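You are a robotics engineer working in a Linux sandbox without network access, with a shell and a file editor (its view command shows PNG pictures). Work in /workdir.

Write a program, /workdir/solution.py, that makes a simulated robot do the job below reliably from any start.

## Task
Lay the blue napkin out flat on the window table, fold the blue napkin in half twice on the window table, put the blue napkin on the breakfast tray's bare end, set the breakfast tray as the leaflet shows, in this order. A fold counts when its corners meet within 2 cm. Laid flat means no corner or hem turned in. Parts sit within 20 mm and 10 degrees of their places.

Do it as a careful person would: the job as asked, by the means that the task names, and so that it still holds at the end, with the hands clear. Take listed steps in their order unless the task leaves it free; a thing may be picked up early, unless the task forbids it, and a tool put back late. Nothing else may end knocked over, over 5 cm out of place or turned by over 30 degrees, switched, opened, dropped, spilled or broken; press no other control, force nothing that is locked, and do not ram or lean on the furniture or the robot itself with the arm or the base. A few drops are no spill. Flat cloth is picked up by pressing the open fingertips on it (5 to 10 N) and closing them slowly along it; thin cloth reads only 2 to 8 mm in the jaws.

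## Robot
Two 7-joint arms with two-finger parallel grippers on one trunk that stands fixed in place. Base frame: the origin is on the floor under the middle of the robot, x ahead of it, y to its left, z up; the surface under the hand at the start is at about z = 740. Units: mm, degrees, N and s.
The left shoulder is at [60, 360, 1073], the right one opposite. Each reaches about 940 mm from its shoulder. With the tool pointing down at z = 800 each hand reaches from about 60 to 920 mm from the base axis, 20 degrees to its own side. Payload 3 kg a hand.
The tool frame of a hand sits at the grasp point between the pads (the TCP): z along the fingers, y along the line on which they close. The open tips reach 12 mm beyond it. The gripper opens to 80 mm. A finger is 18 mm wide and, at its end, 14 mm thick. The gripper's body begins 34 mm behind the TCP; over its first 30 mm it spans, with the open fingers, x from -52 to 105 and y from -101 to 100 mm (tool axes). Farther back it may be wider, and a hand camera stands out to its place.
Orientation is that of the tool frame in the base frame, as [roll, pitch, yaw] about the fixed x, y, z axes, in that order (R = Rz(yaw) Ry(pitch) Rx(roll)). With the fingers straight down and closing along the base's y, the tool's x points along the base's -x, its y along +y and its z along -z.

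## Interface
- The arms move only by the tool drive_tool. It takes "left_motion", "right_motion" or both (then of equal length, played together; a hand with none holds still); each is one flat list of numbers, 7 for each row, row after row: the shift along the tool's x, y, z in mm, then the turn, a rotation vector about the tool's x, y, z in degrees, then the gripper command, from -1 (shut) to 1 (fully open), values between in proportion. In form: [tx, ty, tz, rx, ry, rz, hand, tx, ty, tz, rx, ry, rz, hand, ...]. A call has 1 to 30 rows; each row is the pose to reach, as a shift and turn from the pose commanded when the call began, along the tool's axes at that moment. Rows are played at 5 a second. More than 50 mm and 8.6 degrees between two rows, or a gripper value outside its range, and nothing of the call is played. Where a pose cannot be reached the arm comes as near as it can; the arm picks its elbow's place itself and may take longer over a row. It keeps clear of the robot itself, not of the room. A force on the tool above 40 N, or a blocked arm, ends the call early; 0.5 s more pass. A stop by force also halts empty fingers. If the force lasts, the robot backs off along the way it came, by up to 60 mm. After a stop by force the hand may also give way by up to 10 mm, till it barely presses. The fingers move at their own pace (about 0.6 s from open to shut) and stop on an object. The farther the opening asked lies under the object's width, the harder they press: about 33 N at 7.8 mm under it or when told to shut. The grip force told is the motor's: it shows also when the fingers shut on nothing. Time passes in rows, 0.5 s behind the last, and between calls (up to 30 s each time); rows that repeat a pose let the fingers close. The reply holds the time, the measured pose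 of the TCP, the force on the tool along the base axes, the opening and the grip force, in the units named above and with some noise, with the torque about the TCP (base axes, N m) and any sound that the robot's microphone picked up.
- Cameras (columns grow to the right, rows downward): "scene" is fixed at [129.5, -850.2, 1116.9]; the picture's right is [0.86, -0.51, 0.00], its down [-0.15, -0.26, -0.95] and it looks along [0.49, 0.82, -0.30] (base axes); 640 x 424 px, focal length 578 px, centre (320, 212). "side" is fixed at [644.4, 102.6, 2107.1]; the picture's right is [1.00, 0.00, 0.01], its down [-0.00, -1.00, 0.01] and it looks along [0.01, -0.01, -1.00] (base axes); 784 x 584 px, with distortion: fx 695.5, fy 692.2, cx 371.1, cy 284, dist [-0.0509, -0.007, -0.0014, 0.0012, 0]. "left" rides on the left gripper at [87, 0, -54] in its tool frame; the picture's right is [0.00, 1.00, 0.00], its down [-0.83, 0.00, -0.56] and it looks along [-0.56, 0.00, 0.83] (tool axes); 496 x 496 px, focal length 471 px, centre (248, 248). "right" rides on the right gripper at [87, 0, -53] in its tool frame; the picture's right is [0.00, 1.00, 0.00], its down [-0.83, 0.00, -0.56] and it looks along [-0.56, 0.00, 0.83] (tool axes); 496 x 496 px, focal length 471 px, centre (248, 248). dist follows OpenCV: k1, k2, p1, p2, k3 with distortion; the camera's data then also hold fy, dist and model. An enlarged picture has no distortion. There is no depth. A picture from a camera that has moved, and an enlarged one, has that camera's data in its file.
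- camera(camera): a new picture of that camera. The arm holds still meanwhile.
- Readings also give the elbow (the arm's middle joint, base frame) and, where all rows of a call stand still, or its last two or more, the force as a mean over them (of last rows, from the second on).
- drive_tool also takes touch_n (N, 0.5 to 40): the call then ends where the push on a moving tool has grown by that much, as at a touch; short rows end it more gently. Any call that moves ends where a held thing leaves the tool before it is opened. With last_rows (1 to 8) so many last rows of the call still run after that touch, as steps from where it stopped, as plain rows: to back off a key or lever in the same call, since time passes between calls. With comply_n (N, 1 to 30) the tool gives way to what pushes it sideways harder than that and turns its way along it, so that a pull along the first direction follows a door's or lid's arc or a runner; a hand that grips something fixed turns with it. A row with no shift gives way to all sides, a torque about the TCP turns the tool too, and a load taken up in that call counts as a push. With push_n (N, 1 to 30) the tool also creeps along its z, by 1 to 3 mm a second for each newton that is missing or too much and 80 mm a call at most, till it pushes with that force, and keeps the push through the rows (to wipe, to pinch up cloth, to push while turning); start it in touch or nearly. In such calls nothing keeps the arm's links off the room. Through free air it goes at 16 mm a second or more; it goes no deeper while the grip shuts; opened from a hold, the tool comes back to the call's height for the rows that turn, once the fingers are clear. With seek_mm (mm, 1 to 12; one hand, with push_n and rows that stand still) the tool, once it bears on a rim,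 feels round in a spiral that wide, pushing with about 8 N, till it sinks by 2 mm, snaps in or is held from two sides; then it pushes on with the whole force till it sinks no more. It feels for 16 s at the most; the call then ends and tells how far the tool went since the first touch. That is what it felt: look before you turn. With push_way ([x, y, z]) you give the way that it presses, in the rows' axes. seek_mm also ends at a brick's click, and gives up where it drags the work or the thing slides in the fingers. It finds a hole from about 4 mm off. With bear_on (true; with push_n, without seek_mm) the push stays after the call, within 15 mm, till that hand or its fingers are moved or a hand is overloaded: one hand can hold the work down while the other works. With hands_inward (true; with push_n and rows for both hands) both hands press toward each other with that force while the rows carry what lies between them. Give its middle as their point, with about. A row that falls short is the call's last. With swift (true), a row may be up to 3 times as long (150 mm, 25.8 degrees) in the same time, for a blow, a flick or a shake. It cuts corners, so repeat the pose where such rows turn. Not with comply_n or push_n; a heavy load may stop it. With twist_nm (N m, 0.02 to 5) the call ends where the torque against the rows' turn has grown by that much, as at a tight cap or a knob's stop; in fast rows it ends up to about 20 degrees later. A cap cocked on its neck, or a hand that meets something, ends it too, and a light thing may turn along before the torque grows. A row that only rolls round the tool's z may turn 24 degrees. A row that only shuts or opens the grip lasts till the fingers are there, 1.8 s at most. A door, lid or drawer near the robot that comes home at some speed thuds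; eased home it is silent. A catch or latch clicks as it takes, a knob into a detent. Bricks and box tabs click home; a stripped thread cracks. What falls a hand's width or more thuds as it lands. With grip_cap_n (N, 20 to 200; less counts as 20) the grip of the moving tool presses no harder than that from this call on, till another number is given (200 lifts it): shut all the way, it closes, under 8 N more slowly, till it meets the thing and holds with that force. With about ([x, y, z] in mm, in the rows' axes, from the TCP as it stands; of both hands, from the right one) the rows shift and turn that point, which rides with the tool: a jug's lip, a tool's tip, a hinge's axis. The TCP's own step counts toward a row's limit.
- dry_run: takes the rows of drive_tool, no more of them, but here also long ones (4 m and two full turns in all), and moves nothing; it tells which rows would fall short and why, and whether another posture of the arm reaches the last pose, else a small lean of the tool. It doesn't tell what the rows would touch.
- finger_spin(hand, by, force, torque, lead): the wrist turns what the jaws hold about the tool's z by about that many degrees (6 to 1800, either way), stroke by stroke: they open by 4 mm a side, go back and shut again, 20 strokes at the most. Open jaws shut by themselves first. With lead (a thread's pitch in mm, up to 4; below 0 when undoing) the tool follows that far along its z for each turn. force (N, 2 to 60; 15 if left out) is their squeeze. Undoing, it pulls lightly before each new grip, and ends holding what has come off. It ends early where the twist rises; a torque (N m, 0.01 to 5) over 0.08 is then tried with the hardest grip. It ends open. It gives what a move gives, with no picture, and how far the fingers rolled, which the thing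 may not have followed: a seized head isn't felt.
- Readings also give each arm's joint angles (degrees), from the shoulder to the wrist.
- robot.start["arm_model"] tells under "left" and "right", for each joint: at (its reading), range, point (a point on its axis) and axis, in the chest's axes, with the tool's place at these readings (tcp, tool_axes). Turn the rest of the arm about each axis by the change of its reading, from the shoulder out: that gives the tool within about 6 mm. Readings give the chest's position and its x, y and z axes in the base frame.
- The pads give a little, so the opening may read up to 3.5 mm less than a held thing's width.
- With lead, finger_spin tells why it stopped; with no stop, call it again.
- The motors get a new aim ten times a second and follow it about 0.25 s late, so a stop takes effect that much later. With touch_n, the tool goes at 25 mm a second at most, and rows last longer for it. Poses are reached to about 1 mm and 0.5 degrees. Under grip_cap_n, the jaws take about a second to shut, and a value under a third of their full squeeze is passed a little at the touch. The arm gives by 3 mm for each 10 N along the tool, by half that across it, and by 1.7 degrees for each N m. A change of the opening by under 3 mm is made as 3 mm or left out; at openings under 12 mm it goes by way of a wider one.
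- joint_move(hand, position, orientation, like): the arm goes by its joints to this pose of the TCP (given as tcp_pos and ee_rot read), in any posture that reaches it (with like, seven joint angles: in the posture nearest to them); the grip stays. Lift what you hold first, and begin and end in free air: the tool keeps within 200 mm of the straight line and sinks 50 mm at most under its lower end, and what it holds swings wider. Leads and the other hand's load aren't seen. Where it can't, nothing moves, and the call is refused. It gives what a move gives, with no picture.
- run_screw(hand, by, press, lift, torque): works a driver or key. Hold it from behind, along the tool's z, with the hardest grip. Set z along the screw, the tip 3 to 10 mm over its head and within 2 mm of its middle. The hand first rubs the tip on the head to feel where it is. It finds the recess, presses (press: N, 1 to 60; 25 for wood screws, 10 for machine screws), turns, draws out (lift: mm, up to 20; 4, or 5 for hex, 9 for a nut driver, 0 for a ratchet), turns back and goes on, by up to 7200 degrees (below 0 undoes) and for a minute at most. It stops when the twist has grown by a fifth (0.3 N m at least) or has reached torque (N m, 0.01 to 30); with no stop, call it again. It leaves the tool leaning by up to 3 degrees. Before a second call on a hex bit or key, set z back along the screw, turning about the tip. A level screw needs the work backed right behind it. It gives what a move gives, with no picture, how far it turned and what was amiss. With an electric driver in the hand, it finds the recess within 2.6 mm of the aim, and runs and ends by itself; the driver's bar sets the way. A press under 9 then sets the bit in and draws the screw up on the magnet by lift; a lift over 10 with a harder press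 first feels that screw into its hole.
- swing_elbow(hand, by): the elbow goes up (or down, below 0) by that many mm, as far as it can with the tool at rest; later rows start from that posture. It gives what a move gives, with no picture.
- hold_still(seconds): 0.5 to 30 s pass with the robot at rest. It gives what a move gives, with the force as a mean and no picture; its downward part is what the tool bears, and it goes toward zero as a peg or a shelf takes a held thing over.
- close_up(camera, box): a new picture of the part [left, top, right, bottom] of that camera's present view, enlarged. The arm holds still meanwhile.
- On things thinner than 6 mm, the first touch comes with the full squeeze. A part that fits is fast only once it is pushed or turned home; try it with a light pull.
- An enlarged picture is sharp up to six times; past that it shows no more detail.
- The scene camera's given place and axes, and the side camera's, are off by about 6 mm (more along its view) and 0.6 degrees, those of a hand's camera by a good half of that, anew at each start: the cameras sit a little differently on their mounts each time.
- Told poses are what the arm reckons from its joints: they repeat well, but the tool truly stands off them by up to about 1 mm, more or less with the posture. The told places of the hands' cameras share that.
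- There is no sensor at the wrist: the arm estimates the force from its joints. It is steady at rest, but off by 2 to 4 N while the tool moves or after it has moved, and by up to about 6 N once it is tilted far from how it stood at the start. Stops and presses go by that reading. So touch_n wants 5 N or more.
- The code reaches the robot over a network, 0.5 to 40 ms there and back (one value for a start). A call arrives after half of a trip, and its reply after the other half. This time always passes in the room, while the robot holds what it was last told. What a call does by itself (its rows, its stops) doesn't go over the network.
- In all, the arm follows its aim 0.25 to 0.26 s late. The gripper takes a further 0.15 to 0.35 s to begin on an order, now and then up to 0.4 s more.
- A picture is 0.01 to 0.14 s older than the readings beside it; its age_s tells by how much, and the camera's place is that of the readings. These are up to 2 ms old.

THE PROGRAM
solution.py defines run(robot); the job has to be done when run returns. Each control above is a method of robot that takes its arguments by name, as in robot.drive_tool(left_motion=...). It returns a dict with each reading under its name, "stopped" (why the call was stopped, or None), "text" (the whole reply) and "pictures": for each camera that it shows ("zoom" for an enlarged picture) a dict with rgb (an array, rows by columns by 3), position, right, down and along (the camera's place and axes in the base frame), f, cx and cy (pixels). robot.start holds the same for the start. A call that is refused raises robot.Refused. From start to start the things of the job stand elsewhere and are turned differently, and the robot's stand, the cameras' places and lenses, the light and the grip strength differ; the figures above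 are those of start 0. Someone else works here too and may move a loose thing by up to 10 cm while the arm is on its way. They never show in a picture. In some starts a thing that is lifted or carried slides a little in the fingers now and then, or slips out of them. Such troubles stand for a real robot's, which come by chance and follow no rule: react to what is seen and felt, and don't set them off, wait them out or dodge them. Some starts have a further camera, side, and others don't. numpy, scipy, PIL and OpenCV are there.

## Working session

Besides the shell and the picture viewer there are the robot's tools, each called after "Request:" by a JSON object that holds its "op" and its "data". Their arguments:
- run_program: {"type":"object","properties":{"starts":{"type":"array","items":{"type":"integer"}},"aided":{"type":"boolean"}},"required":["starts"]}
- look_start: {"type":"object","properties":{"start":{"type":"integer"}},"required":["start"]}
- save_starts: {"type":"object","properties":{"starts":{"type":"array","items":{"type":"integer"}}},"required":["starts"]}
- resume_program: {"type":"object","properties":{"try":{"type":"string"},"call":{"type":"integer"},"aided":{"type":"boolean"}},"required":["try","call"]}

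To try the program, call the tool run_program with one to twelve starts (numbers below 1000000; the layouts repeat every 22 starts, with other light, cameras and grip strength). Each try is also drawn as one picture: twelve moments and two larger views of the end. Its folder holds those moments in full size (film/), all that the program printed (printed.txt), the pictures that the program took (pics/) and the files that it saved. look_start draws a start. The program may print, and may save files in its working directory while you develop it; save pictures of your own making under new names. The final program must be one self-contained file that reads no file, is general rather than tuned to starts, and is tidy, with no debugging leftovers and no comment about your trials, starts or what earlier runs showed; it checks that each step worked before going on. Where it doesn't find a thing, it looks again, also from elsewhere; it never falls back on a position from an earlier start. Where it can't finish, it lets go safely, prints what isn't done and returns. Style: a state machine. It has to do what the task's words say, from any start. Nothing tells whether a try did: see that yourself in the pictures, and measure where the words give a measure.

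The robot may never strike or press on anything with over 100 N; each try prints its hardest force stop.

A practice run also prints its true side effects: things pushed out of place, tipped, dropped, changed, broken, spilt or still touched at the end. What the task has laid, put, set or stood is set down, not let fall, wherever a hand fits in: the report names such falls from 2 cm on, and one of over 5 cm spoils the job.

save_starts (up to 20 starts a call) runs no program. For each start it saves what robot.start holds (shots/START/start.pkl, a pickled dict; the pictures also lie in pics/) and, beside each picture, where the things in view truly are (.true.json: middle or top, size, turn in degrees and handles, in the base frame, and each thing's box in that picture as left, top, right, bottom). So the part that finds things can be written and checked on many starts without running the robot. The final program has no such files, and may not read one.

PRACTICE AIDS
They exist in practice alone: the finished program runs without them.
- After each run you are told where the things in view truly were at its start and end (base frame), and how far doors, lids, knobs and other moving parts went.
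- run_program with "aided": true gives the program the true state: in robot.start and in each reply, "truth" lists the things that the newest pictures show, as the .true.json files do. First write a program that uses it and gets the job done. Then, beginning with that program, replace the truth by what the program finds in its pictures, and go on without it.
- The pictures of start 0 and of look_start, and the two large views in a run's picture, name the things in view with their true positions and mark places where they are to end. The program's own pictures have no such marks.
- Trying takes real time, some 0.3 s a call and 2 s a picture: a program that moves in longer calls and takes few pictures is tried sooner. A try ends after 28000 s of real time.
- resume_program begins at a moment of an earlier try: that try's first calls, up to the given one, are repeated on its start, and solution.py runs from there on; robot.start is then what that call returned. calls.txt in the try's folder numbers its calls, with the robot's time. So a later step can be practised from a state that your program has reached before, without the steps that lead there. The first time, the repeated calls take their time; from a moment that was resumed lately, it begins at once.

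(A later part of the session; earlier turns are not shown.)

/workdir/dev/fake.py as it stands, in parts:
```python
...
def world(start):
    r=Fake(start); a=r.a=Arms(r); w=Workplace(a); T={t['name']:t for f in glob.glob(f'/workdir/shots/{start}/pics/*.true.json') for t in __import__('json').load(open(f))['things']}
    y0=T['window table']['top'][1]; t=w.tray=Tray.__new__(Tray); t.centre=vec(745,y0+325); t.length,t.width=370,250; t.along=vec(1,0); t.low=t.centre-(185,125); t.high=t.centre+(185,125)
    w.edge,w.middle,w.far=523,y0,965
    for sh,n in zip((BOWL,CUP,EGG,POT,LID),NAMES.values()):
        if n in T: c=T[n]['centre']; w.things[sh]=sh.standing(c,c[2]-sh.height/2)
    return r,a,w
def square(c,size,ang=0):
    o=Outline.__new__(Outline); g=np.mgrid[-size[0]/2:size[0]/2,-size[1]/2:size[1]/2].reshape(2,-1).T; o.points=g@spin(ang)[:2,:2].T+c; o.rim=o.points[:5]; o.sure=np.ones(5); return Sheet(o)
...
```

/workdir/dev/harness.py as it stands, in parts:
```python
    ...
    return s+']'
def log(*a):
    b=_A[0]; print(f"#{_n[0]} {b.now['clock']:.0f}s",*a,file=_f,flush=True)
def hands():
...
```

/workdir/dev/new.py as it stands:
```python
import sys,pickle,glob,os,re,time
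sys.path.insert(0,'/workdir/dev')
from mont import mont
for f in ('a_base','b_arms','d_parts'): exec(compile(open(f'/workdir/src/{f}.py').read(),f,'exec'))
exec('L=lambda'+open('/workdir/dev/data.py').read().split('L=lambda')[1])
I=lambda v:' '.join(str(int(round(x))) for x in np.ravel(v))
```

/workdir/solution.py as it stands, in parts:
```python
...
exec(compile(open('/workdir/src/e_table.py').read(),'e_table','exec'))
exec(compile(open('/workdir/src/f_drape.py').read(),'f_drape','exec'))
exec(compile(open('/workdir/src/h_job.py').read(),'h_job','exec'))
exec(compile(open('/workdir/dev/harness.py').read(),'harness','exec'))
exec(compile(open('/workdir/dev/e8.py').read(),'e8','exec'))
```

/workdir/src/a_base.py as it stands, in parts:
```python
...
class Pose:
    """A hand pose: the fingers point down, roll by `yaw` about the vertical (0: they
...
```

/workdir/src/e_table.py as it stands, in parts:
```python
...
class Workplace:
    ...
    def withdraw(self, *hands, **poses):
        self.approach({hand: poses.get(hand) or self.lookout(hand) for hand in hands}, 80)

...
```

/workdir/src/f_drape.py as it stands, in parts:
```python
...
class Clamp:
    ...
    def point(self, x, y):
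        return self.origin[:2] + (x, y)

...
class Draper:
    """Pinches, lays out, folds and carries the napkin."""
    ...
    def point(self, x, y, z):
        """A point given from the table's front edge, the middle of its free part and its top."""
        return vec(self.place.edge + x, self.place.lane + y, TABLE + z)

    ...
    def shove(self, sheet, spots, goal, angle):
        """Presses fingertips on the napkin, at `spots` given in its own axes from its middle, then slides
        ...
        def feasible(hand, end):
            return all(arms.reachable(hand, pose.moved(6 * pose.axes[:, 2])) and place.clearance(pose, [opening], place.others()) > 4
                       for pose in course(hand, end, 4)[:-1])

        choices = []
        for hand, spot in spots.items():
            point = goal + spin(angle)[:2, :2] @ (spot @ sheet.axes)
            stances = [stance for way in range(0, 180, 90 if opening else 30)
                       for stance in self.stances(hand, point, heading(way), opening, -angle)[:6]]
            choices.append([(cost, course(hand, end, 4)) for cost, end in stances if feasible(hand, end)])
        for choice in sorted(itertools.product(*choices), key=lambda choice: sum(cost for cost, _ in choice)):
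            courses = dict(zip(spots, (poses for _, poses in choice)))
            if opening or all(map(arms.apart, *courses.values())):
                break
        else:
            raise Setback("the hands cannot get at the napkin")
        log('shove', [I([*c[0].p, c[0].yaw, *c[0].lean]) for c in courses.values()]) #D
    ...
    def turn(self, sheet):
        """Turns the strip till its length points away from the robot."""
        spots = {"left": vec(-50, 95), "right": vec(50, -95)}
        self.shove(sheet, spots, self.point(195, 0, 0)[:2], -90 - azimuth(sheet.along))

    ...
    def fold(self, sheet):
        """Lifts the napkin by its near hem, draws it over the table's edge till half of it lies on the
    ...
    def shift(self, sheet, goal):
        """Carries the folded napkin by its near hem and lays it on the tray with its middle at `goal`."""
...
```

```bash
cd /workdir && cut -c1-230 runs/036_start20/log.txt
```

```text
#0 129s edge 523.0
#1 129s LOOK 0 size 331 325 span 338 334 sides 322 326 318 327 diag 455 459 cuts 4 3 4 2 dent 5 c 698 -40 a0 flat True gaps 321 326 331 335 464 465 | 536 -203 742, 532 123 741, 867 122 741, 867 -199 745 open 0.99
#1 129s shove ['584 70 755 -90 0 0', '584 -150 755 60 0 0']
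#5 137s shoved L[551 74 754|-90] w0.0 fz9 R[549 -146 754|60] w0.0 fz9 | 502 -199 739, 503 127 727, 834 127 741, 832 -198 745 open 0.98
#10 146s clamped L[506 111 742|-90] w1.8 fz2 R[506 -183 742|90] w1.6 fz6 | 504 -198 742, 498 126 743, 832 128 741, 831 -198 745 open 0.97
#12 155s dragged L[813 112 841|-90] w1.8 fz-0 R[813 -183 841|90] w1.6 fz-0 | 813 -198 841, 813 127 847, 541 136 741, 536 -194 741 open 0.86
#13 158s over L[623 112 825|-90] w1.8 fz-2 R[623 -183 824|90] w1.6 fz0 | 623 -198 824, 625 127 831, 541 136 741, 536 -194 741 open 0.53
#14 158s corner left 542 136 tip 545 135 expected 541 127
#15 158s corner right 536 -188 tip 537 -188 expected 541 -198
#16 163s back L[550 121 762|-90] w1.8 fz1 R[543 -174 762|90] w1.6 fz2 | 543 -189 761, 545 137 766, 537 139 741, 535 -194 741 open 0.51
#20 170s LOOK 1 size 165 333 span 169 336 sides 326 158 333 157 diag 364 367 cuts 7 0 1 7 dent 8 c 616 -26 a-1 flat False gaps 3 3 329 330 331 332 | 535 -191 742, 538 138 742, 535 139 741, 533 -193 741 open 0.5
#20 170s SETBACK the hands cannot get at the napkin L[536 -26 1121|0] w79.9 fz-1 R[470 -368 1121|-0] w79.6 fz0
#21 170s LOOK 1 size 165 333 span 169 336 sides 325 158 334 158 diag 364 367 cuts 7 0 1 6 dent 6 c 616 -26 a-1 flat False gaps 3 3 329 330 331 332 | 535 -191 742, 538 138 742, 535 139 741, 533 -193 741 open 0.5
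#21 170s SETBACK the hands cannot get at the napkin L[536 -26 1121|0] w79.9 fz-1 R[470 -368 1121|-0] w79.6 fz0
#22 170s LOOK 1 size 165 333 span 169 336 sides 325 158 333 157 diag 363 367 cuts 7 0 1 6 dent 8 c 616 -26 a-1 flat False gaps 3 3 329 330 331 332 | 535 -191 742, 538 138 742, 535 139 741, 533 -193 741 open 0.5
#22 170s SETBACK the hands cannot get at the napkin L[536 -26 1121|0] w79.9 fz-1 R[470 -368 1121|-0] w79.6 fz0
#23 170s LOOK 1 size 165 333 span 169 336 sides 325 158 333 158 diag 363 367 cuts 7 0 1 6 dent 8 c 616 -26 a-1 flat False gaps 3 3 329 330 331 332 | 535 -191 742, 538 138 742, 535 139 741, 533 -193 741 open 0.5
#23 170s SETBACK the hands cannot get at the napkin L[536 -26 1121|0] w79.9 fz-1 R[470 -368 1121|-0] w79.6 fz0
#24 170s LOOK 1 size 165 333 span 169 336 sides 326 157 334 156 diag 364 367 cuts 7 0 1 7 dent 8 c 616 -26 a-1 flat False gaps 3 3 329 330 331 332 | 535 -191 742, 538 138 742, 535 139 741, 533 -193 741 open 0.5
#24 170s SETBACK the hands cannot get at the napkin L[536 -26 1121|0] w79.9 fz-1 R[470 -368 1121|-0] w79.6 fz0
#25 170s LOOK 1 size 165 333 span 169 336 sides 326 157 334 156 diag 364 367 cuts 8 0 1 7 dent 8 c 616 -26 a-1 flat False gaps 3 3 329 330 331 332 | 535 -191 742, 538 138 742, 535 139 741, 533 -193 741 open 0.5
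#25 170s SETBACK the hands cannot get at the napkin L[536 -26 1121|0] w79.9 fz-1 R[470 -368 1121|-0] w79.6 fz0
#26 170s LOOK 1 size 165 333 span 169 336 sides 325 158 334 157 diag 364 367 cuts 7 0 1 6 dent 9 c 616 -26 a-1 flat False gaps 3 3 329 330 331 332 | 535 -191 742, 538 138 742, 535 139 741, 533 -193 741 open 0.5
#26 170s SETBACK the hands cannot get at the napkin L[536 -26 1121|0] w79.9 fz-1 R[470 -368 1121|-0] w79.6 fz0
#27 170s LOOK 1 size 164 333 span 169 336 sides 325 158 333 157 diag 363 367 cuts 7 0 1 6 dent 7 c 616 -26 a-1 flat False gaps 3 3 329 330 331 332 | 535 -191 742, 538 138 742, 535 139 741, 533 -193 741 open 0.5
#27 170s SETBACK the hands cannot get at the napkin L[536 -26 1121|0] w79.9 fz-1 R[470 -368 1121|-0] w79.6 fz0
#28 170s LOOK 1 size 165 333 span 169 336 sides 326 157 334 157 diag 364 367 cuts 7 0 1 6 dent 8 c 616 -26 a-1 flat False gaps 3 3 329 330 331 332 | 535 -191 742, 538 138 742, 535 139 741, 533 -193 741 open 0.5
#28 170s SETBACK the hands cannot get at the napkin L[536 -26 1121|0] w79.9 fz-1 R[470 -368 1121|-0] w79.6 fz0
#29 170s LOOK 1 size 164 333 span 169 336 sides 326 157 334 157 diag 364 367 cuts 7 0 1 6 dent 8 c 616 -26 a-1 flat False gaps 3 3 329 330 331 332 | 535 -191 742, 538 138 742, 535 139 741, 533 -193 741 open 0.5
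#29 170s SETBACK the hands cannot get at the napkin L[536 -26 1121|0] w79.9 fz-1 R[470 -368 1121|-0] w79.6 fz0
#30 170s LOOK 1 size 165 333 span 169 336 sides 326 157 333 157 diag 364 367 cuts 7 0 1 6 dent 8 c 616 -26 a-1 flat False gaps 3 3 329 330 331 332 | 535 -191 742, 538 138 742, 535 139 741, 533 -193 741 open 0.5
#30 170s SETBACK the hands cannot get at the napkin L[536 -26 1121|0] w79.9 fz-1 R[470 -368 1121|-0] w79.6 fz0
#31 170s LOOK 1 size 164 333 span 169 336 sides 326 157 333 157 diag 364 367 cuts 7 0 1 6 dent 8 c 616 -26 a-1 flat False gaps 3 3 329 330 331 332 | 535 -191 742, 538 138 742, 535 139 741, 533 -193 741 open 0.5
#31 170s SETBACK the hands cannot get at the napkin L[536 -26 1121|0] w79.9 fz-1 R[470 -368 1121|-0] w79.6 fz0
#32 170s LOOK 1 size 165 333 span 169 336 sides 325 158 334 156 diag 364 367 cuts 7 0 1 6 dent 8 c 616 -26 a-1 flat False gaps 3 3 329 330 331 332 | 535 -191 742, 538 138 742, 535 139 741, 533 -193 741 open 0.5
#32 170s SETBACK the hands cannot get at the napkin L[536 -26 1121|0] w79.9 fz-1 R[470 -368 1121|-0] w79.6 fz0
#33 170s LOOK 1 size 165 333 span 169 336 sides 325 158 334 156 diag 364 367 cuts 7 0 1 7 dent 8 c 616 -26 a-1 flat False gaps 3 3 329 330 331 332 | 535 -191 742, 538 138 742, 535 139 741, 533 -193 741 open 0.5
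#33 170s SETBACK the hands cannot get at the napkin L[536 -26 1121|0] w79.9 fz-1 R[470 -368 1121|-0] w79.6 fz0
#34 170s LOOK 1 size 165 333 span 169 336 sides 326 157 334 156 diag 364 367 cuts 7 0 1 7 dent 8 c 616 -26 a-1 flat False gaps 3 3 329 330 331 332 | 535 -191 742, 538 138 742, 535 139 741, 533 -193 741 open 0.5
#34 170s SETBACK the hands cannot get at the napkin L[536 -26 1121|0] w79.9 fz-1 R[470 -368 1121|-0] w79.6 fz0
#35 170s LOOK 1 size 165 333 span 169 336 sides 326 157 333 157 diag 364 367 cuts 7 0 1 6 dent 8 c 616 -26 a-1 flat False gaps 3 3 329 330 331 332 | 535 -191 742, 538 138 742, 535 139 741, 533 -193 741 open 0.5
#35 170s SETBACK the hands cannot get at the napkin L[536 -26 1121|0] w79.9 fz-1 R[470 -368 1121|-0] w79.6 fz0
#36 170s LOOK 1 size 165 333 span 169 336 sides 325 158 334 156 diag 364 367 cuts 7 0 1 6 dent 8 c 616 -26 a-1 flat False gaps 3 3 329 330 331 332 | 535 -191 742, 538 138 742, 535 139 741, 533 -193 741 open 0.5
#36 170s SETBACK the hands cannot get at the napkin L[536 -26 1121|0] w79.9 fz-1 R[470 -368 1121|-0] w79.6 fz0
#37 170s LOOK 1 size 164 333 span 169 336 sides 326 157 333 157 diag 364 367 cuts 7 0 1 6 dent 8 c 616 -26 a-1 flat False gaps 3 3 329 330 331 332 | 535 -191 742, 538 138 742, 535 139 741, 533 -193 741 open 0.5
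#37 170s SETBACK the hands cannot get at the napkin L[536 -26 1121|0] w79.9 fz-1 R[470 -368 1121|-0] w79.6 fz0
#38 170s LOOK 1 size 165 333 span 169 336 sides 326 157 334 156 diag 364 367 cuts 7 0 1 6 dent 8 c 616 -26 a-1 flat False gaps 3 3 329 330 331 332 | 535 -191 742, 538 138 742, 535 139 741, 533 -193 741 open 0.5
#38 170s SETBACK the hands cannot get at the napkin L[536 -26 1121|0] w79.9 fz-1 R[470 -368 1121|-0] w79.6 fz0
#39 170s LOOK 1 size 164 333 span 169 336 sides 325 158 333 157 diag 363 367 cuts 7 0 1 6 dent 7 c 616 -26 a-1 flat False gaps 3 3 329 330 331 332 | 535 -191 742, 538 138 742, 535 139 741, 533 -193 741 open 0.5
#39 170s SETBACK the hands cannot get at the napkin L[536 -26 1121|0] w79.9 fz-1 R[470 -368 1121|-0] w79.6 fz0
#40 170s LOOK 1 size 164 333 span 169 336 sides 326 157 333 157 diag 364 367 cuts 7 0 1 6 dent 8 c 616 -26 a-1 flat False gaps 3 3 329 330 331 332 | 535 -191 742, 538 138 742, 535 139 741, 533 -193 741 open 0.5
#40 170s SETBACK the hands cannot get at the napkin L[536 -26 1121|0] w79.9 fz-1 R[470 -368 1121|-0] w79.6 fz0
#41 170s LOOK 1 size 164 333 span 169 336 sides 325 158 334 157 diag 364 367 cuts 7 0 1 6 dent 7 c 616 -26 a-1 flat False gaps 3 3 329 330 331 332 | 535 -191 742, 538 138 742, 535 139 741, 533 -193 741 open 0.5
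#41 170s SETBACK the hands cannot get at the napkin L[536 -26 1121|0] w79.9 fz-1 R[470 -368 1121|-0] w79.6 fz0
#42 170s LOOK 1 size 164 333 span 169 336 sides 325 158 333 157 diag 363 367 cuts 7 0 1 6 dent 7 c 616 -26 a-1 flat False gaps 3 3 329 330 331 332 | 535 -191 742, 538 138 742, 535 139 741, 533 -193 741 open 0.5
#42 170s SETBACK the hands cannot get at the napkin L[536 -26 1121|0] w79.9 fz-1 R[470 -368 1121|-0] w79.6 fz0
#43 170s LOOK 1 size 165 333 span 169 336 sides 325 158 334 156 diag 364 367 cuts 7 0 1 7 dent 8 c 616 -26 a-1 flat False gaps 3 3 329 330 331 332 | 535 -191 742, 538 138 742, 535 139 741, 533 -193 741 open 0.5
#43 170s SETBACK the hands cannot get at the napkin L[536 -26 1121|0] w79.9 fz-1 R[470 -368 1121|-0] w79.6 fz0
#44 170s LOOK 1 size 164 333 span 169 336 sides 326 157 333 157 diag 364 367 cuts 7 0 1 6 dent 8 c 616 -26 a-1 flat False gaps 3 3 329 330 331 332 | 535 -191 742, 538 138 742, 535 139 741, 533 -193 741 open 0.5
#44 170s SETBACK the hands cannot get at the napkin L[536 -26 1121|0] w79.9 fz-1 R[470 -368 1121|-0] w79.6 fz0
#45 170s LOOK 1 size 165 333 span 169 336 sides 326 157 333 157 diag 364 367 cuts 7 0 1 6 dent 8 c 616 -26 a-1 flat False gaps 3 3 329 330 331 332 | 535 -191 742, 538 138 742, 535 139 741, 533 -193 741 open 0.5
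#45 170s SETBACK the hands cannot get at the napkin L[536 -26 1121|0] w79.9 fz-1 R[470 -368 1121|-0] w79.6 fz0
#46 170s LOOK 1 size 165 333 span 169 336 sides 326 157 334 157 diag 364 367 cuts 7 0 1 6 dent 8 c 616 -26 a-1 flat False gaps 3 3 329 330 331 332 | 535 -191 742, 538 138 742, 535 139 741, 533 -193 741 open 0.5
#46 170s SETBACK the hands cannot get at the napkin L[536 -26 1121|0] w79.9 fz-1 R[470 -368 1121|-0] w79.6 fz0
#47 170s LOOK 1 size 164 333 span 169 336 sides 326 157 334 157 diag 364 367 cuts 7 0 1 6 dent 7 c 616 -26 a-1 flat False gaps 3 3 329 330 331 332 | 535 -191 742, 538 138 742, 535 139 741, 533 -193 741 open 0.5
#47 170s SETBACK the hands cannot get at the napkin L[536 -26 1121|0] w79.9 fz-1 R[470 -368 1121|-0] w79.6 fz0
#48 170s LOOK 1 size 164 333 span 169 336 sides 326 157 334 157 diag 364 367 cuts 7 0 1 6 dent 8 c 616 -26 a-1 flat False gaps 3 3 329 330 331 332 | 535 -191 742, 538 138 742, 535 139 741, 533 -193 741 open 0.5
#48 170s SETBACK the hands cannot get at the napkin L[536 -26 1121|0] w79.9 fz-1 R[470 -368 1121|-0] w79.6 fz0
#49 170s LOOK 1 size 165 333 span 169 336 sides 326 157 333 158 diag 364 367 cuts 7 0 1 6 dent 8 c 616 -26 a-1 flat False gaps 3 3 329 330 331 332 | 535 -191 742, 538 138 742, 535 139 741, 533 -193 741 open 0.5
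#49 170s SETBACK the hands cannot get at the napkin L[536 -26 1121|0] w79.9 fz-1 R[470 -368 1121|-0] w79.6 fz0
#50 170s LOOK 1 size 165 333 span 169 336 sides 325 158 334 156 diag 364 367 cuts 7 0 1 6 dent 7 c 616 -26 a-1 flat False gaps 3 3 329 330 331 332 | 535 -191 742, 538 138 742, 535 139 741, 533 -193 741 open 0.5
#50 170s SETBACK the hands cannot get at the napkin L[536 -26 1121|0] w79.9 fz-1 R[470 -368 1121|-0] w79.6 fz0
#51 170s LOOK 1 size 164 333 span 169 336 sides 325 158 333 157 diag 363 367 cuts 7 0 1 6 dent 8 c 616 -26 a-1 flat False gaps 3 3 329 330 331 332 | 535 -191 742, 538 138 742, 535 139 741, 533 -193 741 open 0.5
#51 170s SETBACK the hands cannot get at the napkin L[536 -26 1121|0] w79.9 fz-1 R[470 -368 1121|-0] w79.6 fz0
#52 170s LOOK 1 size 165 333 span 169 336 sides 326 157 333 157 diag 364 367 cuts 7 0 1 6 dent 8 c 616 -26 a-1 flat False gaps 3 3 329 330 331 332 | 535 -191 742, 538 138 742, 535 139 741, 533 -193 741 open 0.5
#52 170s SETBACK the hands cannot get at the napkin L[536 -26 1121|0] w79.9 fz-1 R[470 -368 1121|-0] w79.6 fz0
#53 170s LOOK 1 size 165 333 span 169 336 sides 326 157 333 157 diag 364 367 cuts 7 0 1 7 dent 8 c 616 -26 a-1 flat False gaps 3 3 329 330 331 332 | 535 -191 742, 538 138 742, 535 139 741, 533 -193 741 open 0.5
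#53 170s SETBACK the hands cannot get at the napkin L[536 -26 1121|0] w79.9 fz-1 R[470 -368 1121|-0] w79.6 fz0
#54 170s LOOK 1 size 164 333 span 169 336 sides 325 158 334 156 diag 364 367 cuts 7 0 1 6 dent 7 c 616 -26 a-1 flat False gaps 3 3 329 330 331 332 | 535 -191 742, 538 138 742, 535 139 741, 533 -193 741 open 0.5
#54 170s SETBACK the hands cannot get at the napkin L[536 -26 1121|0] w79.9 fz-1 R[470 -368 1121|-0] w79.6 fz0
#55 170s LOOK 1 size 165 333 span 169 336 sides 325 158 334 156 diag 364 367 cuts 7 0 1 6 dent 8 c 616 -26 a-1 flat False gaps 3 3 329 330 331 332 | 535 -191 742, 538 138 742, 535 139 741, 533 -193 741 open 0.5
#55 170s SETBACK the hands cannot get at the napkin L[536 -26 1121|0] w79.9 fz-1 R[470 -368 1121|-0] w79.6 fz0
#56 170s LOOK 1 size 165 333 span 169 336 sides 326 157 333 157 diag 364 367 cuts 7 0 1 6 dent 8 c 616 -26 a-1 flat False gaps 3 3 329 330 331 332 | 535 -191 742, 538 138 742, 535 139 741, 533 -193 741 open 0.5
#56 170s SETBACK the hands cannot get at the napkin L[536 -26 1121|0] w79.9 fz-1 R[470 -368 1121|-0] w79.6 fz0
#57 170s LOOK 1 size 165 333 span 169 336 sides 326 158 334 156 diag 364 367 cuts 7 0 1 6 dent 8 c 616 -26 a-1 flat False gaps 3 3 329 330 331 332 | 535 -191 742, 538 138 742, 535 139 741, 533 -193 741 open 0.5
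#57 170s SETBACK the hands cannot get at the napkin L[536 -26 1121|0] w79.9 fz-1 R[470 -368 1121|-0] w79.6 fz0
#58 170s LOOK 1 size 164 333 span 169 336 sides 326 157 333 157 diag 364 367 cuts 7 0 1 6 dent 8 c 616 -26 a-1 flat False gaps 3 3 329 330 331 332 | 535 -191 742, 538 138 742, 535 139 741, 533 -193 741 open 0.5
#58 170s SETBACK the hands cannot get at the napkin L[536 -26 1121|0] w79.9 fz-1 R[470 -368 1121|-0] w79.6 fz0
#59 170s LOOK 1 size 164 333 span 169 336 sides 325 158 333 157 diag 363 367 cuts 7 0 1 6 dent 8 c 616 -26 a-1 flat False gaps 3 3 329 330 331 332 | 535 -191 742, 538 138 742, 535 139 741, 533 -193 741 open 0.5
#59 170s SETBACK the hands cannot get at the napkin L[536 -26 1121|0] w79.9 fz-1 R[470 -368 1121|-0] w79.6 fz0
#60 170s LOOK 1 size 164 333 span 169 336 sides 325 158 333 157 diag 363 367 cuts 7 0 1 6 dent 8 c 616 -26 a-1 flat False gaps 3 3 329 330 331 332 | 535 -191 742, 538 138 742, 535 139 741, 533 -193 741 open 0.5
#60 170s SETBACK the hands cannot get at the napkin L[536 -26 1121|0] w79.9 fz-1 R[470 -368 1121|-0] w79.6 fz0
#61 170s LOOK 1 size 165 333 span 169 336 sides 327 157 334 156 diag 365 367 cuts 7 0 1 7 dent 8 c 616 -26 a-1 flat False gaps 3 3 329 330 331 332 | 535 -191 742, 538 138 742, 535 139 741, 533 -193 741 open 0.5
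#61 170s SETBACK the hands cannot get at the napkin L[536 -26 1121|0] w79.9 fz-1 R[470 -368 1121|-0] w79.6 fz0
#62 170s LOOK 1 size 164 333 span 169 336 sides 325 158 333 157 diag 363 367 cuts 7 0 1 6 dent 8 c 616 -26 a-1 flat False gaps 3 3 329 330 331 332 | 535 -191 742, 538 138 742, 535 139 741, 533 -193 741 open 0.5
#62 170s SETBACK the hands cannot get at the napkin L[536 -26 1121|0] w79.9 fz-1 R[470 -368 1121|-0] w79.6 fz0
#63 170s LOOK 1 size 165 333 span 169 336 sides 325 158 333 157 diag 363 367 cuts 7 0 1 7 dent 8 c 616 -26 a-1 flat False gaps 3 3 329 330 331 332 | 535 -191 742, 538 138 742, 535 139 741, 533 -193 741 open 0.5
#63 170s SETBACK the hands cannot get at the napkin L[536 -26 1121|0] w79.9 fz-1 R[470 -368 1121|-0] w79.6 fz0
#64 170s LOOK 1 size 165 333 span 169 336 sides 325 158 334 156 diag 364 367 cuts 7 0 1 6 dent 8 c 616 -26 a-1 flat False gaps 3 3 329 330 331 332 | 535 -191 742, 538 138 742, 535 139 741, 533 -193 741 open 0.5
#64 170s SETBACK the hands cannot get at the napkin L[536 -26 1121|0] w79.9 fz-1 R[470 -368 1121|-0] w79.6 fz0
#65 170s LOOK 1 size 165 333 span 169 336 sides 326 157 334 156 diag 364 367 cuts 7 0 1 6 dent 8 c 616 -26 a-1 flat False gaps 3 3 329 330 331 332 | 535 -191 742, 538 138 742, 535 139 741, 533 -193 741 open 0.5
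#65 170s SETBACK the hands cannot get at the napkin L[536 -26 1121|0] w79.9 fz-1 R[470 -368 1121|-0] w79.6 fz0
#66 170s LOOK 1 size 165 333 span 169 336 sides 326 157 333 157 diag 364 367 cuts 7 0 1 6 dent 8 c 616 -26 a-1 flat False gaps 3 3 329 330 331 332 | 535 -191 742, 538 138 742, 535 139 741, 533 -193 741 open 0.5
#66 170s SETBACK the hands cannot get at the napkin L[536 -26 1121|0] w79.9 fz-1 R[470 -368 1121|-0] w79.6 fz0
#67 170s LOOK 1 size 164 333 span 169 336 sides 325 158 334 156 diag 364 367 cuts 7 0 1 6 dent 7 c 616 -26 a-1 flat False gaps 3 3 329 330 331 332 | 535 -191 742, 538 138 742, 535 139 741, 533 -193 741 open 0.5
#67 170s SETBACK the hands cannot get at the napkin L[536 -26 1121|0] w79.9 fz-1 R[470 -368 1121|-0] w79.6 fz0
#68 170s LOOK 1 size 165 333 span 169 336 sides 326 157 334 156 diag 364 367 cuts 7 0 1 7 dent 8 c 616 -26 a-1 flat False gaps 3 3 329 330 331 332 | 535 -191 742, 538 138 742, 535 139 741, 533 -193 741 open 0.5
#68 170s SETBACK the hands cannot get at the napkin L[536 -26 1121|0] w79.9 fz-1 R[470 -368 1121|-0] w79.6 fz0
#69 170s LOOK 1 size 164 333 span 169 336 sides 325 158 334 157 diag 364 367 cuts 7 0 1 5 dent 7 c 616 -26 a-1 flat False gaps 3 3 329 330 331 332 | 535 -191 742, 538 138 742, 535 139 741, 533 -193 741 open 0.5
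#69 170s SETBACK the hands cannot get at the napkin L[536 -26 1121|0] w79.9 fz-1 R[470 -368 1121|-0] w79.6 fz0
#70 170s LOOK 1 size 164 333 span 169 336 sides 326 157 333 157 diag 364 367 cuts 7 0 1 6 dent 8 c 616 -26 a-1 flat False gaps 3 3 329 330 331 332 | 535 -191 742, 538 138 742, 535 139 741, 533 -193 741 open 0.5
#70 170s SETBACK the hands cannot get at the napkin L[536 -26 1121|0] w79.9 fz-1 R[470 -368 1121|-0] w79.6 fz0
#71 170s LOOK 1 size 164 333 span 169 336 sides 326 157 334 156 diag 364 367 cuts 7 0 1 6 dent 8 c 616 -26 a-1 flat False gaps 3 3 329 330 331 332 | 535 -191 742, 538 138 742, 535 139 741, 533 -193 741 open 0.5
#71 170s SETBACK the hands cannot get at the napkin L[536 -26 1121|0] w79.9 fz-1 R[470 -368 1121|-0] w79.6 fz0
#72 170s LOOK 1 size 164 333 span 169 336 sides 326 157 333 157 diag 364 367 cuts 7 0 1 6 dent 8 c 616 -26 a-1 flat False gaps 3 3 329 330 331 332 | 535 -191 742, 538 138 742, 535 139 741, 533 -193 741 open 0.5
#72 170s SETBACK the hands cannot get at the napkin L[536 -26 1121|0] w79.9 fz-1 R[470 -368 1121|-0] w79.6 fz0
#73 170s LOOK 1 size 164 333 span 169 336 sides 326 157 334 157 diag 364 367 cuts 7 0 1 6 dent 8 c 616 -26 a-1 flat False gaps 3 3 329 330 331 332 | 535 -191 742, 538 138 742, 535 139 741, 533 -193 741 open 0.5
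#73 170s SETBACK the hands cannot get at the napkin L[536 -26 1121|0] w79.9 fz-1 R[470 -368 1121|-0] w79.6 fz0
#74 170s LOOK 1 size 165 333 span 169 336 sides 326 157 333 157 diag 364 367 cuts 7 0 1 6 dent 8 c 616 -26 a-1 flat False gaps 3 3 329 330 331 332 | 535 -191 742, 538 138 742, 535 139 741, 533 -193 741 open 0.5
#74 170s SETBACK the hands cannot get at the napkin L[536 -26 1121|0] w79.9 fz-1 R[470 -368 1121|-0] w79.6 fz0
#75 170s LOOK 1 size 164 333 span 169 336 sides 325 158 333 157 diag 363 367 cuts 7 0 1 6 dent 8 c 616 -26 a-1 flat False gaps 3 3 329 330 331 332 | 535 -191 742, 538 138 742, 535 139 741, 533 -193 741 open 0.5
#75 170s SETBACK the hands cannot get at the napkin L[536 -26 1121|0] w79.9 fz-1 R[470 -368 1121|-0] w79.6 fz0
#76 170s LOOK 1 size 165 333 span 169 336 sides 326 157 334 157 diag 364 367 cuts 7 0 1 6 dent 8 c 616 -26 a-1 flat False gaps 3 3 329 330 331 332 | 535 -191 742, 538 138 742, 535 139 741, 533 -193 741 open 0.5
#76 170s SETBACK the hands cannot get at the napkin L[536 -26 1121|0] w79.9 fz-1 R[470 -368 1121|-0] w79.6 fz0
#77 170s LOOK 1 size 164 333 span 169 336 sides 326 157 333 157 diag 364 367 cuts 7 0 1 6 dent 8 c 616 -26 a-1 flat False gaps 3 3 329 330 331 332 | 535 -191 742, 538 138 742, 535 139 741, 533 -193 741 open 0.5
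#77 170s SETBACK the hands cannot get at the napkin L[536 -26 1121|0] w79.9 fz-1 R[470 -368 1121|-0] w79.6 fz0
#78 170s LOOK 1 size 165 333 span 169 336 sides 325 158 334 156 diag 364 367 cuts 7 0 1 7 dent 8 c 616 -26 a-1 flat False gaps 3 3 329 330 331 332 | 535 -191 742, 538 138 742, 535 139 741, 533 -193 741 open 0.5
#78 170s SETBACK the hands cannot get at the napkin L[536 -26 1121|0] w79.9 fz-1 R[470 -368 1121|-0] w79.6 fz0
```

```bash
cd /workdir && cat dev/fake.py dev/fk.py | cut -c1-220; python - <<'EOF'
p='/workdir/dev/harness.py'; s=open(p).read()
s=s.replace('''def log(*a):
    b=_A[0];''','''_same=[None,0]
def log(*a):
    if a[0]=='SETBACK':
        key=(str(a[1]),round(_A[0].now['clock']/3)); _same[:]=key,(_same[1]+1 if key==_same[0] else 0)
        if _same[1]>2: raise SystemExit('stuck')
    b=_A[0];''')
open(p,'w').write(s)
EOF
```

```text
# kinematic stand-in for catching errors and refused rows before a real run
exec(open('/workdir/dev/new.py').read())
for f in ('c_cloth','e_table','f_drape'): exec(compile(open(f'/workdir/src/{f}.py').read(),f,'exec'))
log=lambda *a:a[0] in ('slide','middles') and print('   ',*a); keep=lambda *a:None; hands=lambda:''; cloth=lambda:''; show=lambda t:''
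class Fake:
    Refused=RuntimeError
    def __init__(s,start):
        s.start=L(f'/workdir/shots/{start}/start.pkl'); s.now=dict(s.start); s.t=0; s.worst=9e9; s.held=2.0; s.a=None
    def drive_tool(s,**k):
        tr={}
        for h in HANDS:
            m=k.get(h+'_motion'); p=np.array(s.now[h+'_tcp_pos']); R=Rotation.from_euler('xyz',s.now[h+'_ee_rot'],degrees=True)
            if m is None: continue
            m=np.reshape(m,(-1,7)); assert len(m)<=30; prev=np.zeros(7); yaw=s.a.pose(h).yaw; tr[h]=[]
            for r in m:
                assert norm(r[:3]-prev[:3])<=50 and (Rotation.from_rotvec(prev[3:6],degrees=True).inv()*Rotation.from_rotvec(r[3:6],degrees=True)).magnitude()<=np.radians(8.6),'row too long'
                prev=r; Q=R*Rotation.from_rotvec(r[3:6],degrees=True); P=Pose.from_axes(p+R.apply(r[:3]),Q.as_matrix(),yaw); yaw=P.yaw; tr[h].append(P)
            if any(not s.a.can_roll(h,P) or s.a.stretch(h,P)>s.a.STRETCH+6 for P in tr[h]): print('   reach!',h,[(I(P.p),round(P.yaw),round(s.a.stretch(h,P))) for P in tr[h] if not s.a.can_roll(h,P) or s.a.stretch(h,P)>s
            s.now[h+'_tcp_pos']=list(P.p); s.now[h+'_ee_rot']=list(Q.as_euler('xyz',degrees=True)); s.now[h+'_width']=max(s.held,(r[6]+1)*40)
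            s.now[h+'_joint angles']=[0]*6+[SIDE[h]*(yaw-s.a.bearing(h,P.p))]; s.now[h+'_force']=[0,0,k.get('push_n',0)]
        n=len(next(iter(tr.values()))); s.t+=n*.2+.5
        for i in range(n):
            P=[tr[h][i] if h in tr else s.a.pose(h) for h in HANDS]
            if not s.a.apart(*P): print('   near!',[I([*p.p,p.yaw,*p.lean]) for p in P]); break
        return {**{k:v for k,v in s.now.items() if k!='pictures'},'stopped':None}
def world(start):
    r=Fake(start); a=r.a=Arms(r); w=Workplace(a); T={t['name']:t for f in glob.glob(f'/workdir/shots/{start}/pics/*.true.json') for t in __import__('json').load(open(f))['things']}
    y0=T['window table']['top'][1]; t=w.tray=Tray.__new__(Tray); t.centre=vec(745,y0+325); t.length,t.width=370,250; t.along=vec(1,0); t.low=t.centre-(185,125); t.high=t.centre+(185,125)
    w.edge,w.middle,w.far=523,y0,965
    for sh,n in zip((BOWL,CUP,EGG,POT,LID),NAMES.values()):
        if n in T: c=T[n]['centre']; w.things[sh]=sh.standing(c,c[2]-sh.height/2)
    return r,a,w
def square(c,size,ang=0):
    o=Outline.__new__(Outline); g=np.mgrid[-size[0]/2:size[0]/2,-size[1]/2:size[1]/2].reshape(2,-1).T; o.points=g@spin(ang)[:2,:2].T+c; o.rim=o.points[:5]; o.sure=np.ones(5); return Sheet(o)
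if __name__=='__main__':
  seen=set()
  for st in range(22):
    r,a,w=world(st); y0=w.middle
    if y0 in seen: continue
    seen.add(y0); d=Draper(w); print('start',st,y0)
    def step(name,f):
        t=r.t; c=time.time()
        try: x=f()
        except Setback as e: x=e
        print(' ',name,x,f'{r.t-t:.0f}s cpu {time.time()-c:.1f}'); w.withdraw(*HANDS,left=Pose(d.point(15,20,380)))
    for style in '':
        step('toward '+style,lambda:d.take_hem(Hem(vec(560,y0+172),vec(565,y0-152),vec(1,0)),style) and d.lay_toward())
        step('far away '+style,lambda:d.take_hem(Hem(vec(870,y0+172),vec(865,y0-152),vec(-1,0)),style) and d.lay_away())
    step('short',lambda:d.take_hem(Hem(vec(640,y0+100),vec(565,y0-60),unit(vec(160,-75)))) and d.lay_away())
    step('slide',lambda:d.slide(Hem(vec(775,y0+172),vec(775,y0-152),vec(-1,0))))
    step('fold1',lambda:d.fold_once(square(vec(710,y0+10),(325,325),3)))
    step('fold2',lambda:d.fold_again(square(vec(710,y0+35),(325,165),-3)))
    step('shift',lambda:d.shift(square(vec(695,y0+35),(170,165),-3),w.tray.point((-72,0)),747))
src=open('/workdir/dev/fake.py').read().split("if __name__")[0]; exec(src)
def rect(c,size,ang=0):
    o=Outline.__new__(Outline); g=np.mgrid[-size[0]/2:size[0]/2,-size[1]/2:size[1]/2].reshape(2,-1).T; o.points=g@spin(ang)[:2,:2].T+c; return o
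import sys
for st in [int(x) for x in sys.argv[1:]]:
    r,a,w=world(st); d=Draper(w); y=w.lane; print('start',st,w.middle,y)
    def step(name,f):
        t=r.t; c=time.time()
        try: x=f()
        except Setback as e: x=e
        print(' ',name,x,f'{r.t-t:.0f}s cpu {time.time()-c:.1f}'); w.withdraw(*HANDS,left=Pose(d.point(15,10,380)))
    o=rect(vec(708,y),(325,325)); NL,NR,FL,FR=vec(546,y+162),vec(546,y-162),vec(870,y+162),vec(870,y-162)
    step('init',lambda:0)
    step('near',lambda:d.take_hem(o,Hem(NL,NR,vec(1,0))) and (d.lay_toward() or 1))
    step('far',lambda:d.take_hem(o,Hem(FL,FR,vec(-1,0))) and (d.lay_away() or 1))
    step('slide',lambda:d.slide(Hem(vec(775,y+162),vec(775,y-162),vec(-1,0))))
    for i in (0,3):
        s=square(vec(703,y),(325,325),2); s.cuts[i]=36; step(f'smooth{i}',lambda:d.smooth(s,i))
    step('fold1',lambda:d.fold_once(square(vec(708,y),(325,325),3)))
    step('turn',lambda:d.push(square(vec(708,y),(165,325),3),d.point(180,0,0)[:2],87))
    step('fold2',lambda:d.fold_again(square(vec(708,y),(325,165),-3)))
    step('shift',lambda:d.shift(square(vec(665,y),(170,165),-3),w.tray.point((-72,0))))
    step('settle',lambda:d.push(square(w.tray.point((-85,0)),(170,165),-3),w.tray.point((-72,0)),3))
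    for tw in (0,65,-55): step(f'draw{tw}',lambda:d.pinch_rim('left',[Spot(vec(600,y),heading(30))]) and d.draw_out(tw))
    def chain():
        d.pinch_rim('left',[Spot(vec(600,y),heading(30))]); d.draw_out(0); w.withdraw("right", right=Pose(d.point(15, -30, 360))); d.draw_out(65);  w.withdraw("right", right=Pose(d.point(15, -30, 360)))
        d.pinch_rim('right',[Spot(vec(715,y-10),heading(175))],45); d.open_up()
    step('chain',chain)
```

```bash
cd /workdir && for s in 16 17 20 13 12 21; do grep -E "LOOK [12]|TRAY" runs/024_start$s/log.txt | head -4 | sed -E 's/sides.*dent [0-9]+//; s/flat (True|False)//' | cut -c1-170; echo; done
```

```text
#85 160s LOOK 1 size 164 331 span 174 338  c 705 176 a3  gaps 10 14 329 333 336 340 | 630 7 748, 629 340 741, 616 336 741, 632 0 741 open 0.51
#92 173s LOOK 1 size 330 164 span 335 172  c 704 175 a-3  gaps 10 13 326 330 333 337 | 861 86 748, 532 115 741, 535 102 741, 868 86 741 open 0.51
#103 199s LOOK 2 size 174 166 span 180 169  c 671 171 a1  gaps 10 12 14 19 25 32 | 590 92 741, 599 95 743, 602 84 741, 577 101 752 open 0.27
#114 223s TRAY size 169 161 span 179 169  c 663 479 a1  gaps 6 12 26 26 37 38 | 566 399 764, 601 396 751, 600 390 750, 576 398 757 open 0.27

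#114 219s LOOK 1 size 166 330 span 170 338  c 696 162 a0  gaps 5 15 330 331 335 336 | 609 324 741, 624 326 741, 629 -5 744, 628 -10 745 open 0.5
#121 232s LOOK 1 size 326 162 span 334 166  c 703 159 a-3  gaps 6 15 322 323 327 328 | 536 82 741, 536 97 741, 858 78 744, 863 75 745 open 0.5
#132 258s LOOK 2 size 176 161 span 188 174  c 667 166 a-4  gaps 10 14 14 20 30 32 | 596 79 741, 600 92 744, 590 92 741, 571 99 741 open 0.27
#143 288s TRAY size 173 151 span 187 158  c 658 475 a3  gaps 11 16 17 25 32 39 | 593 392 749, 608 398 751, 576 394 748, 569 398 755 open 0.25

#83 155s LOOK 1 size 164 328 span 174 334  c 697 -36 a0  gaps 5 11 329 332 332 335 | 630 -201 743, 629 128 742, 618 131 741, 627 -204 741 open 0.5
#91 171s LOOK 1 size 327 164 span 336 169  c 698 -38 a-6  gaps 6 11 322 324 324 326 | 851 -126 744, 531 -92 742, 528 -103 741, 853 -131 741 open 0.5
#102 205s LOOK 2 size 160 165 span 166 169  c 672 -35 a-3  gaps 5 8 8 9 9 11 | 599 -112 741, 597 -109 745, 594 -117 744, 589 -110 745 open 0.26
#113 234s TRAY size 162 164 span 176 170  c 663 272 a2  gaps 10 13 17 18 28 28 | 578 204 750, 604 194 750, 599 185 748, 586 194 754 open 0.25

#124 226s LOOK 1 size 169 332 span 178 341  c 700 157 a2  gaps 11 21 325 332 336 343 | 633 -6 742, 634 -17 741, 611 318 741, 630 326 743 open 0.51
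#131 239s LOOK 1 size 298 163 span 322 183  c 684 152 a-9  gaps 11 21 262 271 272 282 | 794 44 742, 804 39 741, 535 81 741, 529 101 743 open 0.47

#114 219s LOOK 1 size 168 335 span 176 345  c 700 65 a-0  gaps 20 23 319 330 337 349 | 632 -109 741, 632 221 743, 628 240 741, 612 -97 741 open 0.51
#121 232s LOOK 1 size 333 165 span 344 170  c 704 60 a-5  gaps 20 24 312 323 331 342 | 868 -20 741, 546 0 743, 526 -2 741, 855 -40 741 open 0.5
#132 262s LOOK 2 size 165 168 span 171 173  c 672 66 a0  gaps 4 18 19 20 22 22 | 584 -6 742, 606 -8 746, 584 -8 745, 593 -23 742 open 0.26
#143 293s TRAY size 163 168 span 175 174  c 681 376 a0  gaps 3 15 16 22 22 23 | 594 303 749, 616 305 753, 594 303 752, 600 289 749 open 0.24

#67 132s LOOK 1 size 172 328 span 183 335  c 700 116 a0  gaps 21 21 321 321 332 332 | 638 -47 745, 636 274 752, 621 285 743, 620 -47 756 open 0.51
#74 145s LOOK 1 size 315 168 span 334 176  c 697 104 a-8  gaps 21 21 288 290 298 301 | 830 18 745, 542 53 752, 530 39 743, 825 1 756 open 0.48
#85 180s LOOK 2 size 176 172 span 190 188  c 676 115 a0  gaps 18 22 41 42 44 47 | 596 58 741, 624 30 752, 613 18 745, 580 43 741 open 0.29
#96 214s TRAY size 179 165 span 189 173  c 663 423 a-1  gaps 18 27 31 34 48 51 | 569 369 755, 612 348 759, 587 340 753, 562 355 764 open 0.27
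```

```bash
cd /workdir && python - <<'EOF'
p='src/f_drape.py'; s=open(p).read()
s=s.replace("opening, -angle)[:6]]","opening, -angle)[::1 if opening else 2]]")
s=s.replace("self.point(195, 0, 0)[:2], -90","self.point(185, 0, 0)[:2], -90")
s=s.replace('{"left": vec(-50, 95), "right": vec(50, -95)}','{"left": vec(-45, 100), "right": vec(45, -115)}')
open(p,'w').write(s)
EOF
cat > dev/fk.py <<'EOF'
src=open('/workdir/dev/fake.py').read().split("if __name__")[0]; exec(src)
log=lambda *a:a[0] in ('shove',) and print('   ',*a)
import sys
Draper.see_corner=lambda s,h,e:e
for st in [int(x) for x in sys.argv[1:]]:
    r,a,w=world(st); d=Draper(w); y=w.lane; print('start',st,w.middle,y)
    def step(name,f):
        t=r.t; c=time.time()
        try: x=f()
        except Setback as e: x=e
        print(' ',name,x,f'{r.t-t:.0f}s cpu {time.time()-c:.1f}'); w.withdraw(*HANDS,left=Pose(d.point(15,10,380)))
    step('init',lambda:0)
    step('fold1',lambda:d.fold(square(vec(708,y),(325,325),3)))
    step('turn',lambda:d.turn(square(vec(620,y),(165,325),3)))
    step('fold2',lambda:d.fold(square(vec(708,y),(325,165),-3)))
    step('shift',lambda:d.shift(square(vec(620,y-np.clip(y,-65,65)),(170,165),-3),w.tray.point((-72,0))))
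    step('settle',lambda:d.shove(square(w.tray.point((-85,0)),(170,165),-3),{'left':vec(0,0)},w.tray.point((-72,0)),3))
EOF
python dev/fk.py 20 12 21 16 0 2>&1 | cut -c1-200
```

```text
start 20 -50.0 -36.0
  init 0 0s cpu 0.0
    shove ['591 68 755 -87 0 0', '603 -152 755 63 0 0']
  fold1 None 33s cpu 0.6
  turn the hands cannot get at the napkin 0s cpu 0.2
    shove ['602 -31 755 -93 0 0']
  fold2 None 35s cpu 0.2
    shove ['592 1 755 -93 0 0']
  shift None 29s cpu 0.2
    shove ['659 275 762 -93 0 0']
  settle None 8s cpu 0.2
start 12 50.0 57.5
  init 0 0s cpu 0.0
    shove ['591 161 755 -57 2 -3', '603 -59 755 93 0 -8']
  fold1 None 34s cpu 0.5
    shove ['569 154 755 -57 7 4', '670 -56 755 123 0 0']
  turn None 13s cpu 0.3
    shove ['602 63 755 -93 0 0']
  fold2 None 36s cpu 0.2
    shove ['592 1 755 -93 0 0']
  shift None 29s cpu 0.2
    shove ['659 375 762 -3 0 0']
  settle None 8s cpu 0.2
start 21 100.0 107.5
  init 0 0s cpu 0.0
    shove ['591 211 755 -57 0 0', '603 -9 755 93 0 0']
  fold1 None 34s cpu 0.6
    shove ['569 204 755 -27 0 0', '670 -6 755 123 0 0']
  turn None 13s cpu 0.3
    shove ['602 113 755 -93 0 0']
  fold2 None 36s cpu 0.2
    shove ['592 43 755 -93 0 0']
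  shift None 29s cpu 0.1
    shove ['659 425 762 -3 0 0']
  settle None 8s cpu 0.1
start 16 150.0 172.5
  init 0 0s cpu 0.0
    shove ['591 276 755 -57 0 0', '603 56 755 93 0 -4']
  fold1 None 34s cpu 0.5
    shove ['569 269 755 3 0 0', '670 59 755 123 0 0']
  turn None 13s cpu 0.3
    shove ['602 178 755 -93 0 0']
  fold2 None 35s cpu 0.2
    shove ['592 108 755 -93 0 0']
  shift None 29s cpu 0.2
    shove ['659 475 762 -3 0 0']
  settle None 7s cpu 0.1
start 0 100.0 117.5
  init 0 0s cpu 0.0
    shove ['591 221 755 -57 0 0', '603 1 755 93 0 -4']
  fold1 None 34s cpu 0.6
    shove ['569 214 755 -27 0 0', '670 4 755 123 0 0']
  turn None 13s cpu 0.3
    shove ['602 123 755 -93 0 0']
  fold2 None 36s cpu 0.2
    shove ['592 53 755 -93 0 0']
  shift None 29s cpu 0.2
    shove ['659 425 762 -3 0 0']
  settle None 8s cpu 0.1
```

```bash
cd /workdir && sed -i 's/{"left": vec(-45, 100), "right": vec(45, -115)}/{"left": vec(-55, 90), "right": vec(55, -125)}/' src/f_drape.py && cat > dev/fk2.py <<'EOF'
src=open('/workdir/dev/fake.py').read().split("if __name__")[0]; exec(src)
out=[]
log=lambda *a:a[0] in ('shove',) and out.append(a[1])
for st in range(22):
    r,a,w=world(st); d=Draper(w); y=w.lane; res=[]
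    for dy,ang in((0,0),(12,4),(-12,-4)):
        w.withdraw(*HANDS,left=Pose(d.point(15,10,380)))
        try: d.turn(square(vec(620,y+dy),(165,325),ang)); res.append('ok')
        except Setback as e: res.append('--')
    print(st,w.middle,y,*res,out[-1:] )
EOF
python dev/fk2.py 2>&1 | cut -c1-160
```

```text
0 100.0 117.5 ok ok ok [['571 199 755 -4 0 0', '666 -23 755 116 0 0']]
1 50.0 57.5 ok ok ok [['571 139 755 -34 0 0', '666 -83 755 116 0 0']]
2 -50.0 -42.5 ok ok ok [['571 39 755 56 10 -6', '666 -183 755 116 0 0']]
3 50.0 57.5 ok ok ok [['571 139 755 -34 0 0', '666 -83 755 116 0 0']]
4 150.0 161.5 ok ok ok [['571 243 755 -4 0 0', '666 21 755 116 0 0']]
5 100.0 107.5 ok ok ok [['571 189 755 -4 0 0', '666 -33 755 116 0 0']]
6 50.0 57.5 ok ok ok [['571 139 755 -34 0 0', '666 -83 755 116 0 0']]
7 50.0 57.5 ok ok ok [['571 139 755 -34 0 0', '666 -83 755 116 0 0']]
8 50.0 57.5 ok ok ok [['571 139 755 -34 0 0', '666 -83 755 116 0 0']]
9 150.0 157.5 ok ok ok [['571 239 755 -4 0 0', '666 17 755 116 0 0']]
10 100.0 107.5 ok ok ok [['571 189 755 -4 0 0', '666 -33 755 116 0 0']]
11 100.0 107.5 ok ok ok [['571 189 755 -4 0 0', '666 -33 755 116 0 0']]
12 50.0 57.5 ok ok ok [['571 139 755 -34 0 0', '666 -83 755 206 4 -7']]
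13 150.0 157.5 ok ok ok [['571 239 755 -4 0 0', '666 17 755 116 0 0']]
14 50.0 57.5 ok ok ok [['571 139 755 -34 0 0', '666 -83 755 116 0 0']]
15 150.0 157.5 ok ok ok [['571 239 755 -4 0 0', '666 17 755 116 0 0']]
16 150.0 172.5 ok ok ok [['571 254 755 -4 0 0', '666 32 755 116 0 0']]
17 150.0 157.5 ok ok ok [['571 239 755 -4 0 0', '666 17 755 116 0 0']]
18 50.0 57.5 ok ok ok [['571 139 755 -34 0 0', '666 -83 755 116 0 0']]
19 50.0 73.5 ok ok ok [['571 155 755 -34 0 0', '666 -67 755 116 0 0']]
20 -50.0 -36.0 ok ok ok [['571 45 755 -94 12 0', '666 -177 755 116 0 0']]
21 100.0 107.5 ok ok ok [['571 189 755 -4 0 0', '666 -33 755 116 0 0']]
```

```bash
cd /workdir && sed -n '88,95p' runs/036_start20/calls.txt | cut -c1-100; echo 1 > dev/queue.txt; cat > dev/lg.sh <<'EOF'
#!/bin/bash
# lg.sh RUNDIR [from-line] : compact log
tail -n +${2:-1} /workdir/runs/$1/log.txt | sed -E 's/ sides [0-9 ]+diag [0-9 ]+/ /; s/ flat (True|False)//; s/ open [0-9.]+$//' | cut -c1-${W:-200} | head -${N:-45}
EOF
chmod +x dev/lg.sh
```

```text
88 162.7 s drive_tool
89 164.4 s drive_tool
90 166.1 s drive_tool
91 170.2 s drive_tool
92 170.2 s camera
93 170.6 s camera
94 170.9 s camera
95 171.2 s camera
```

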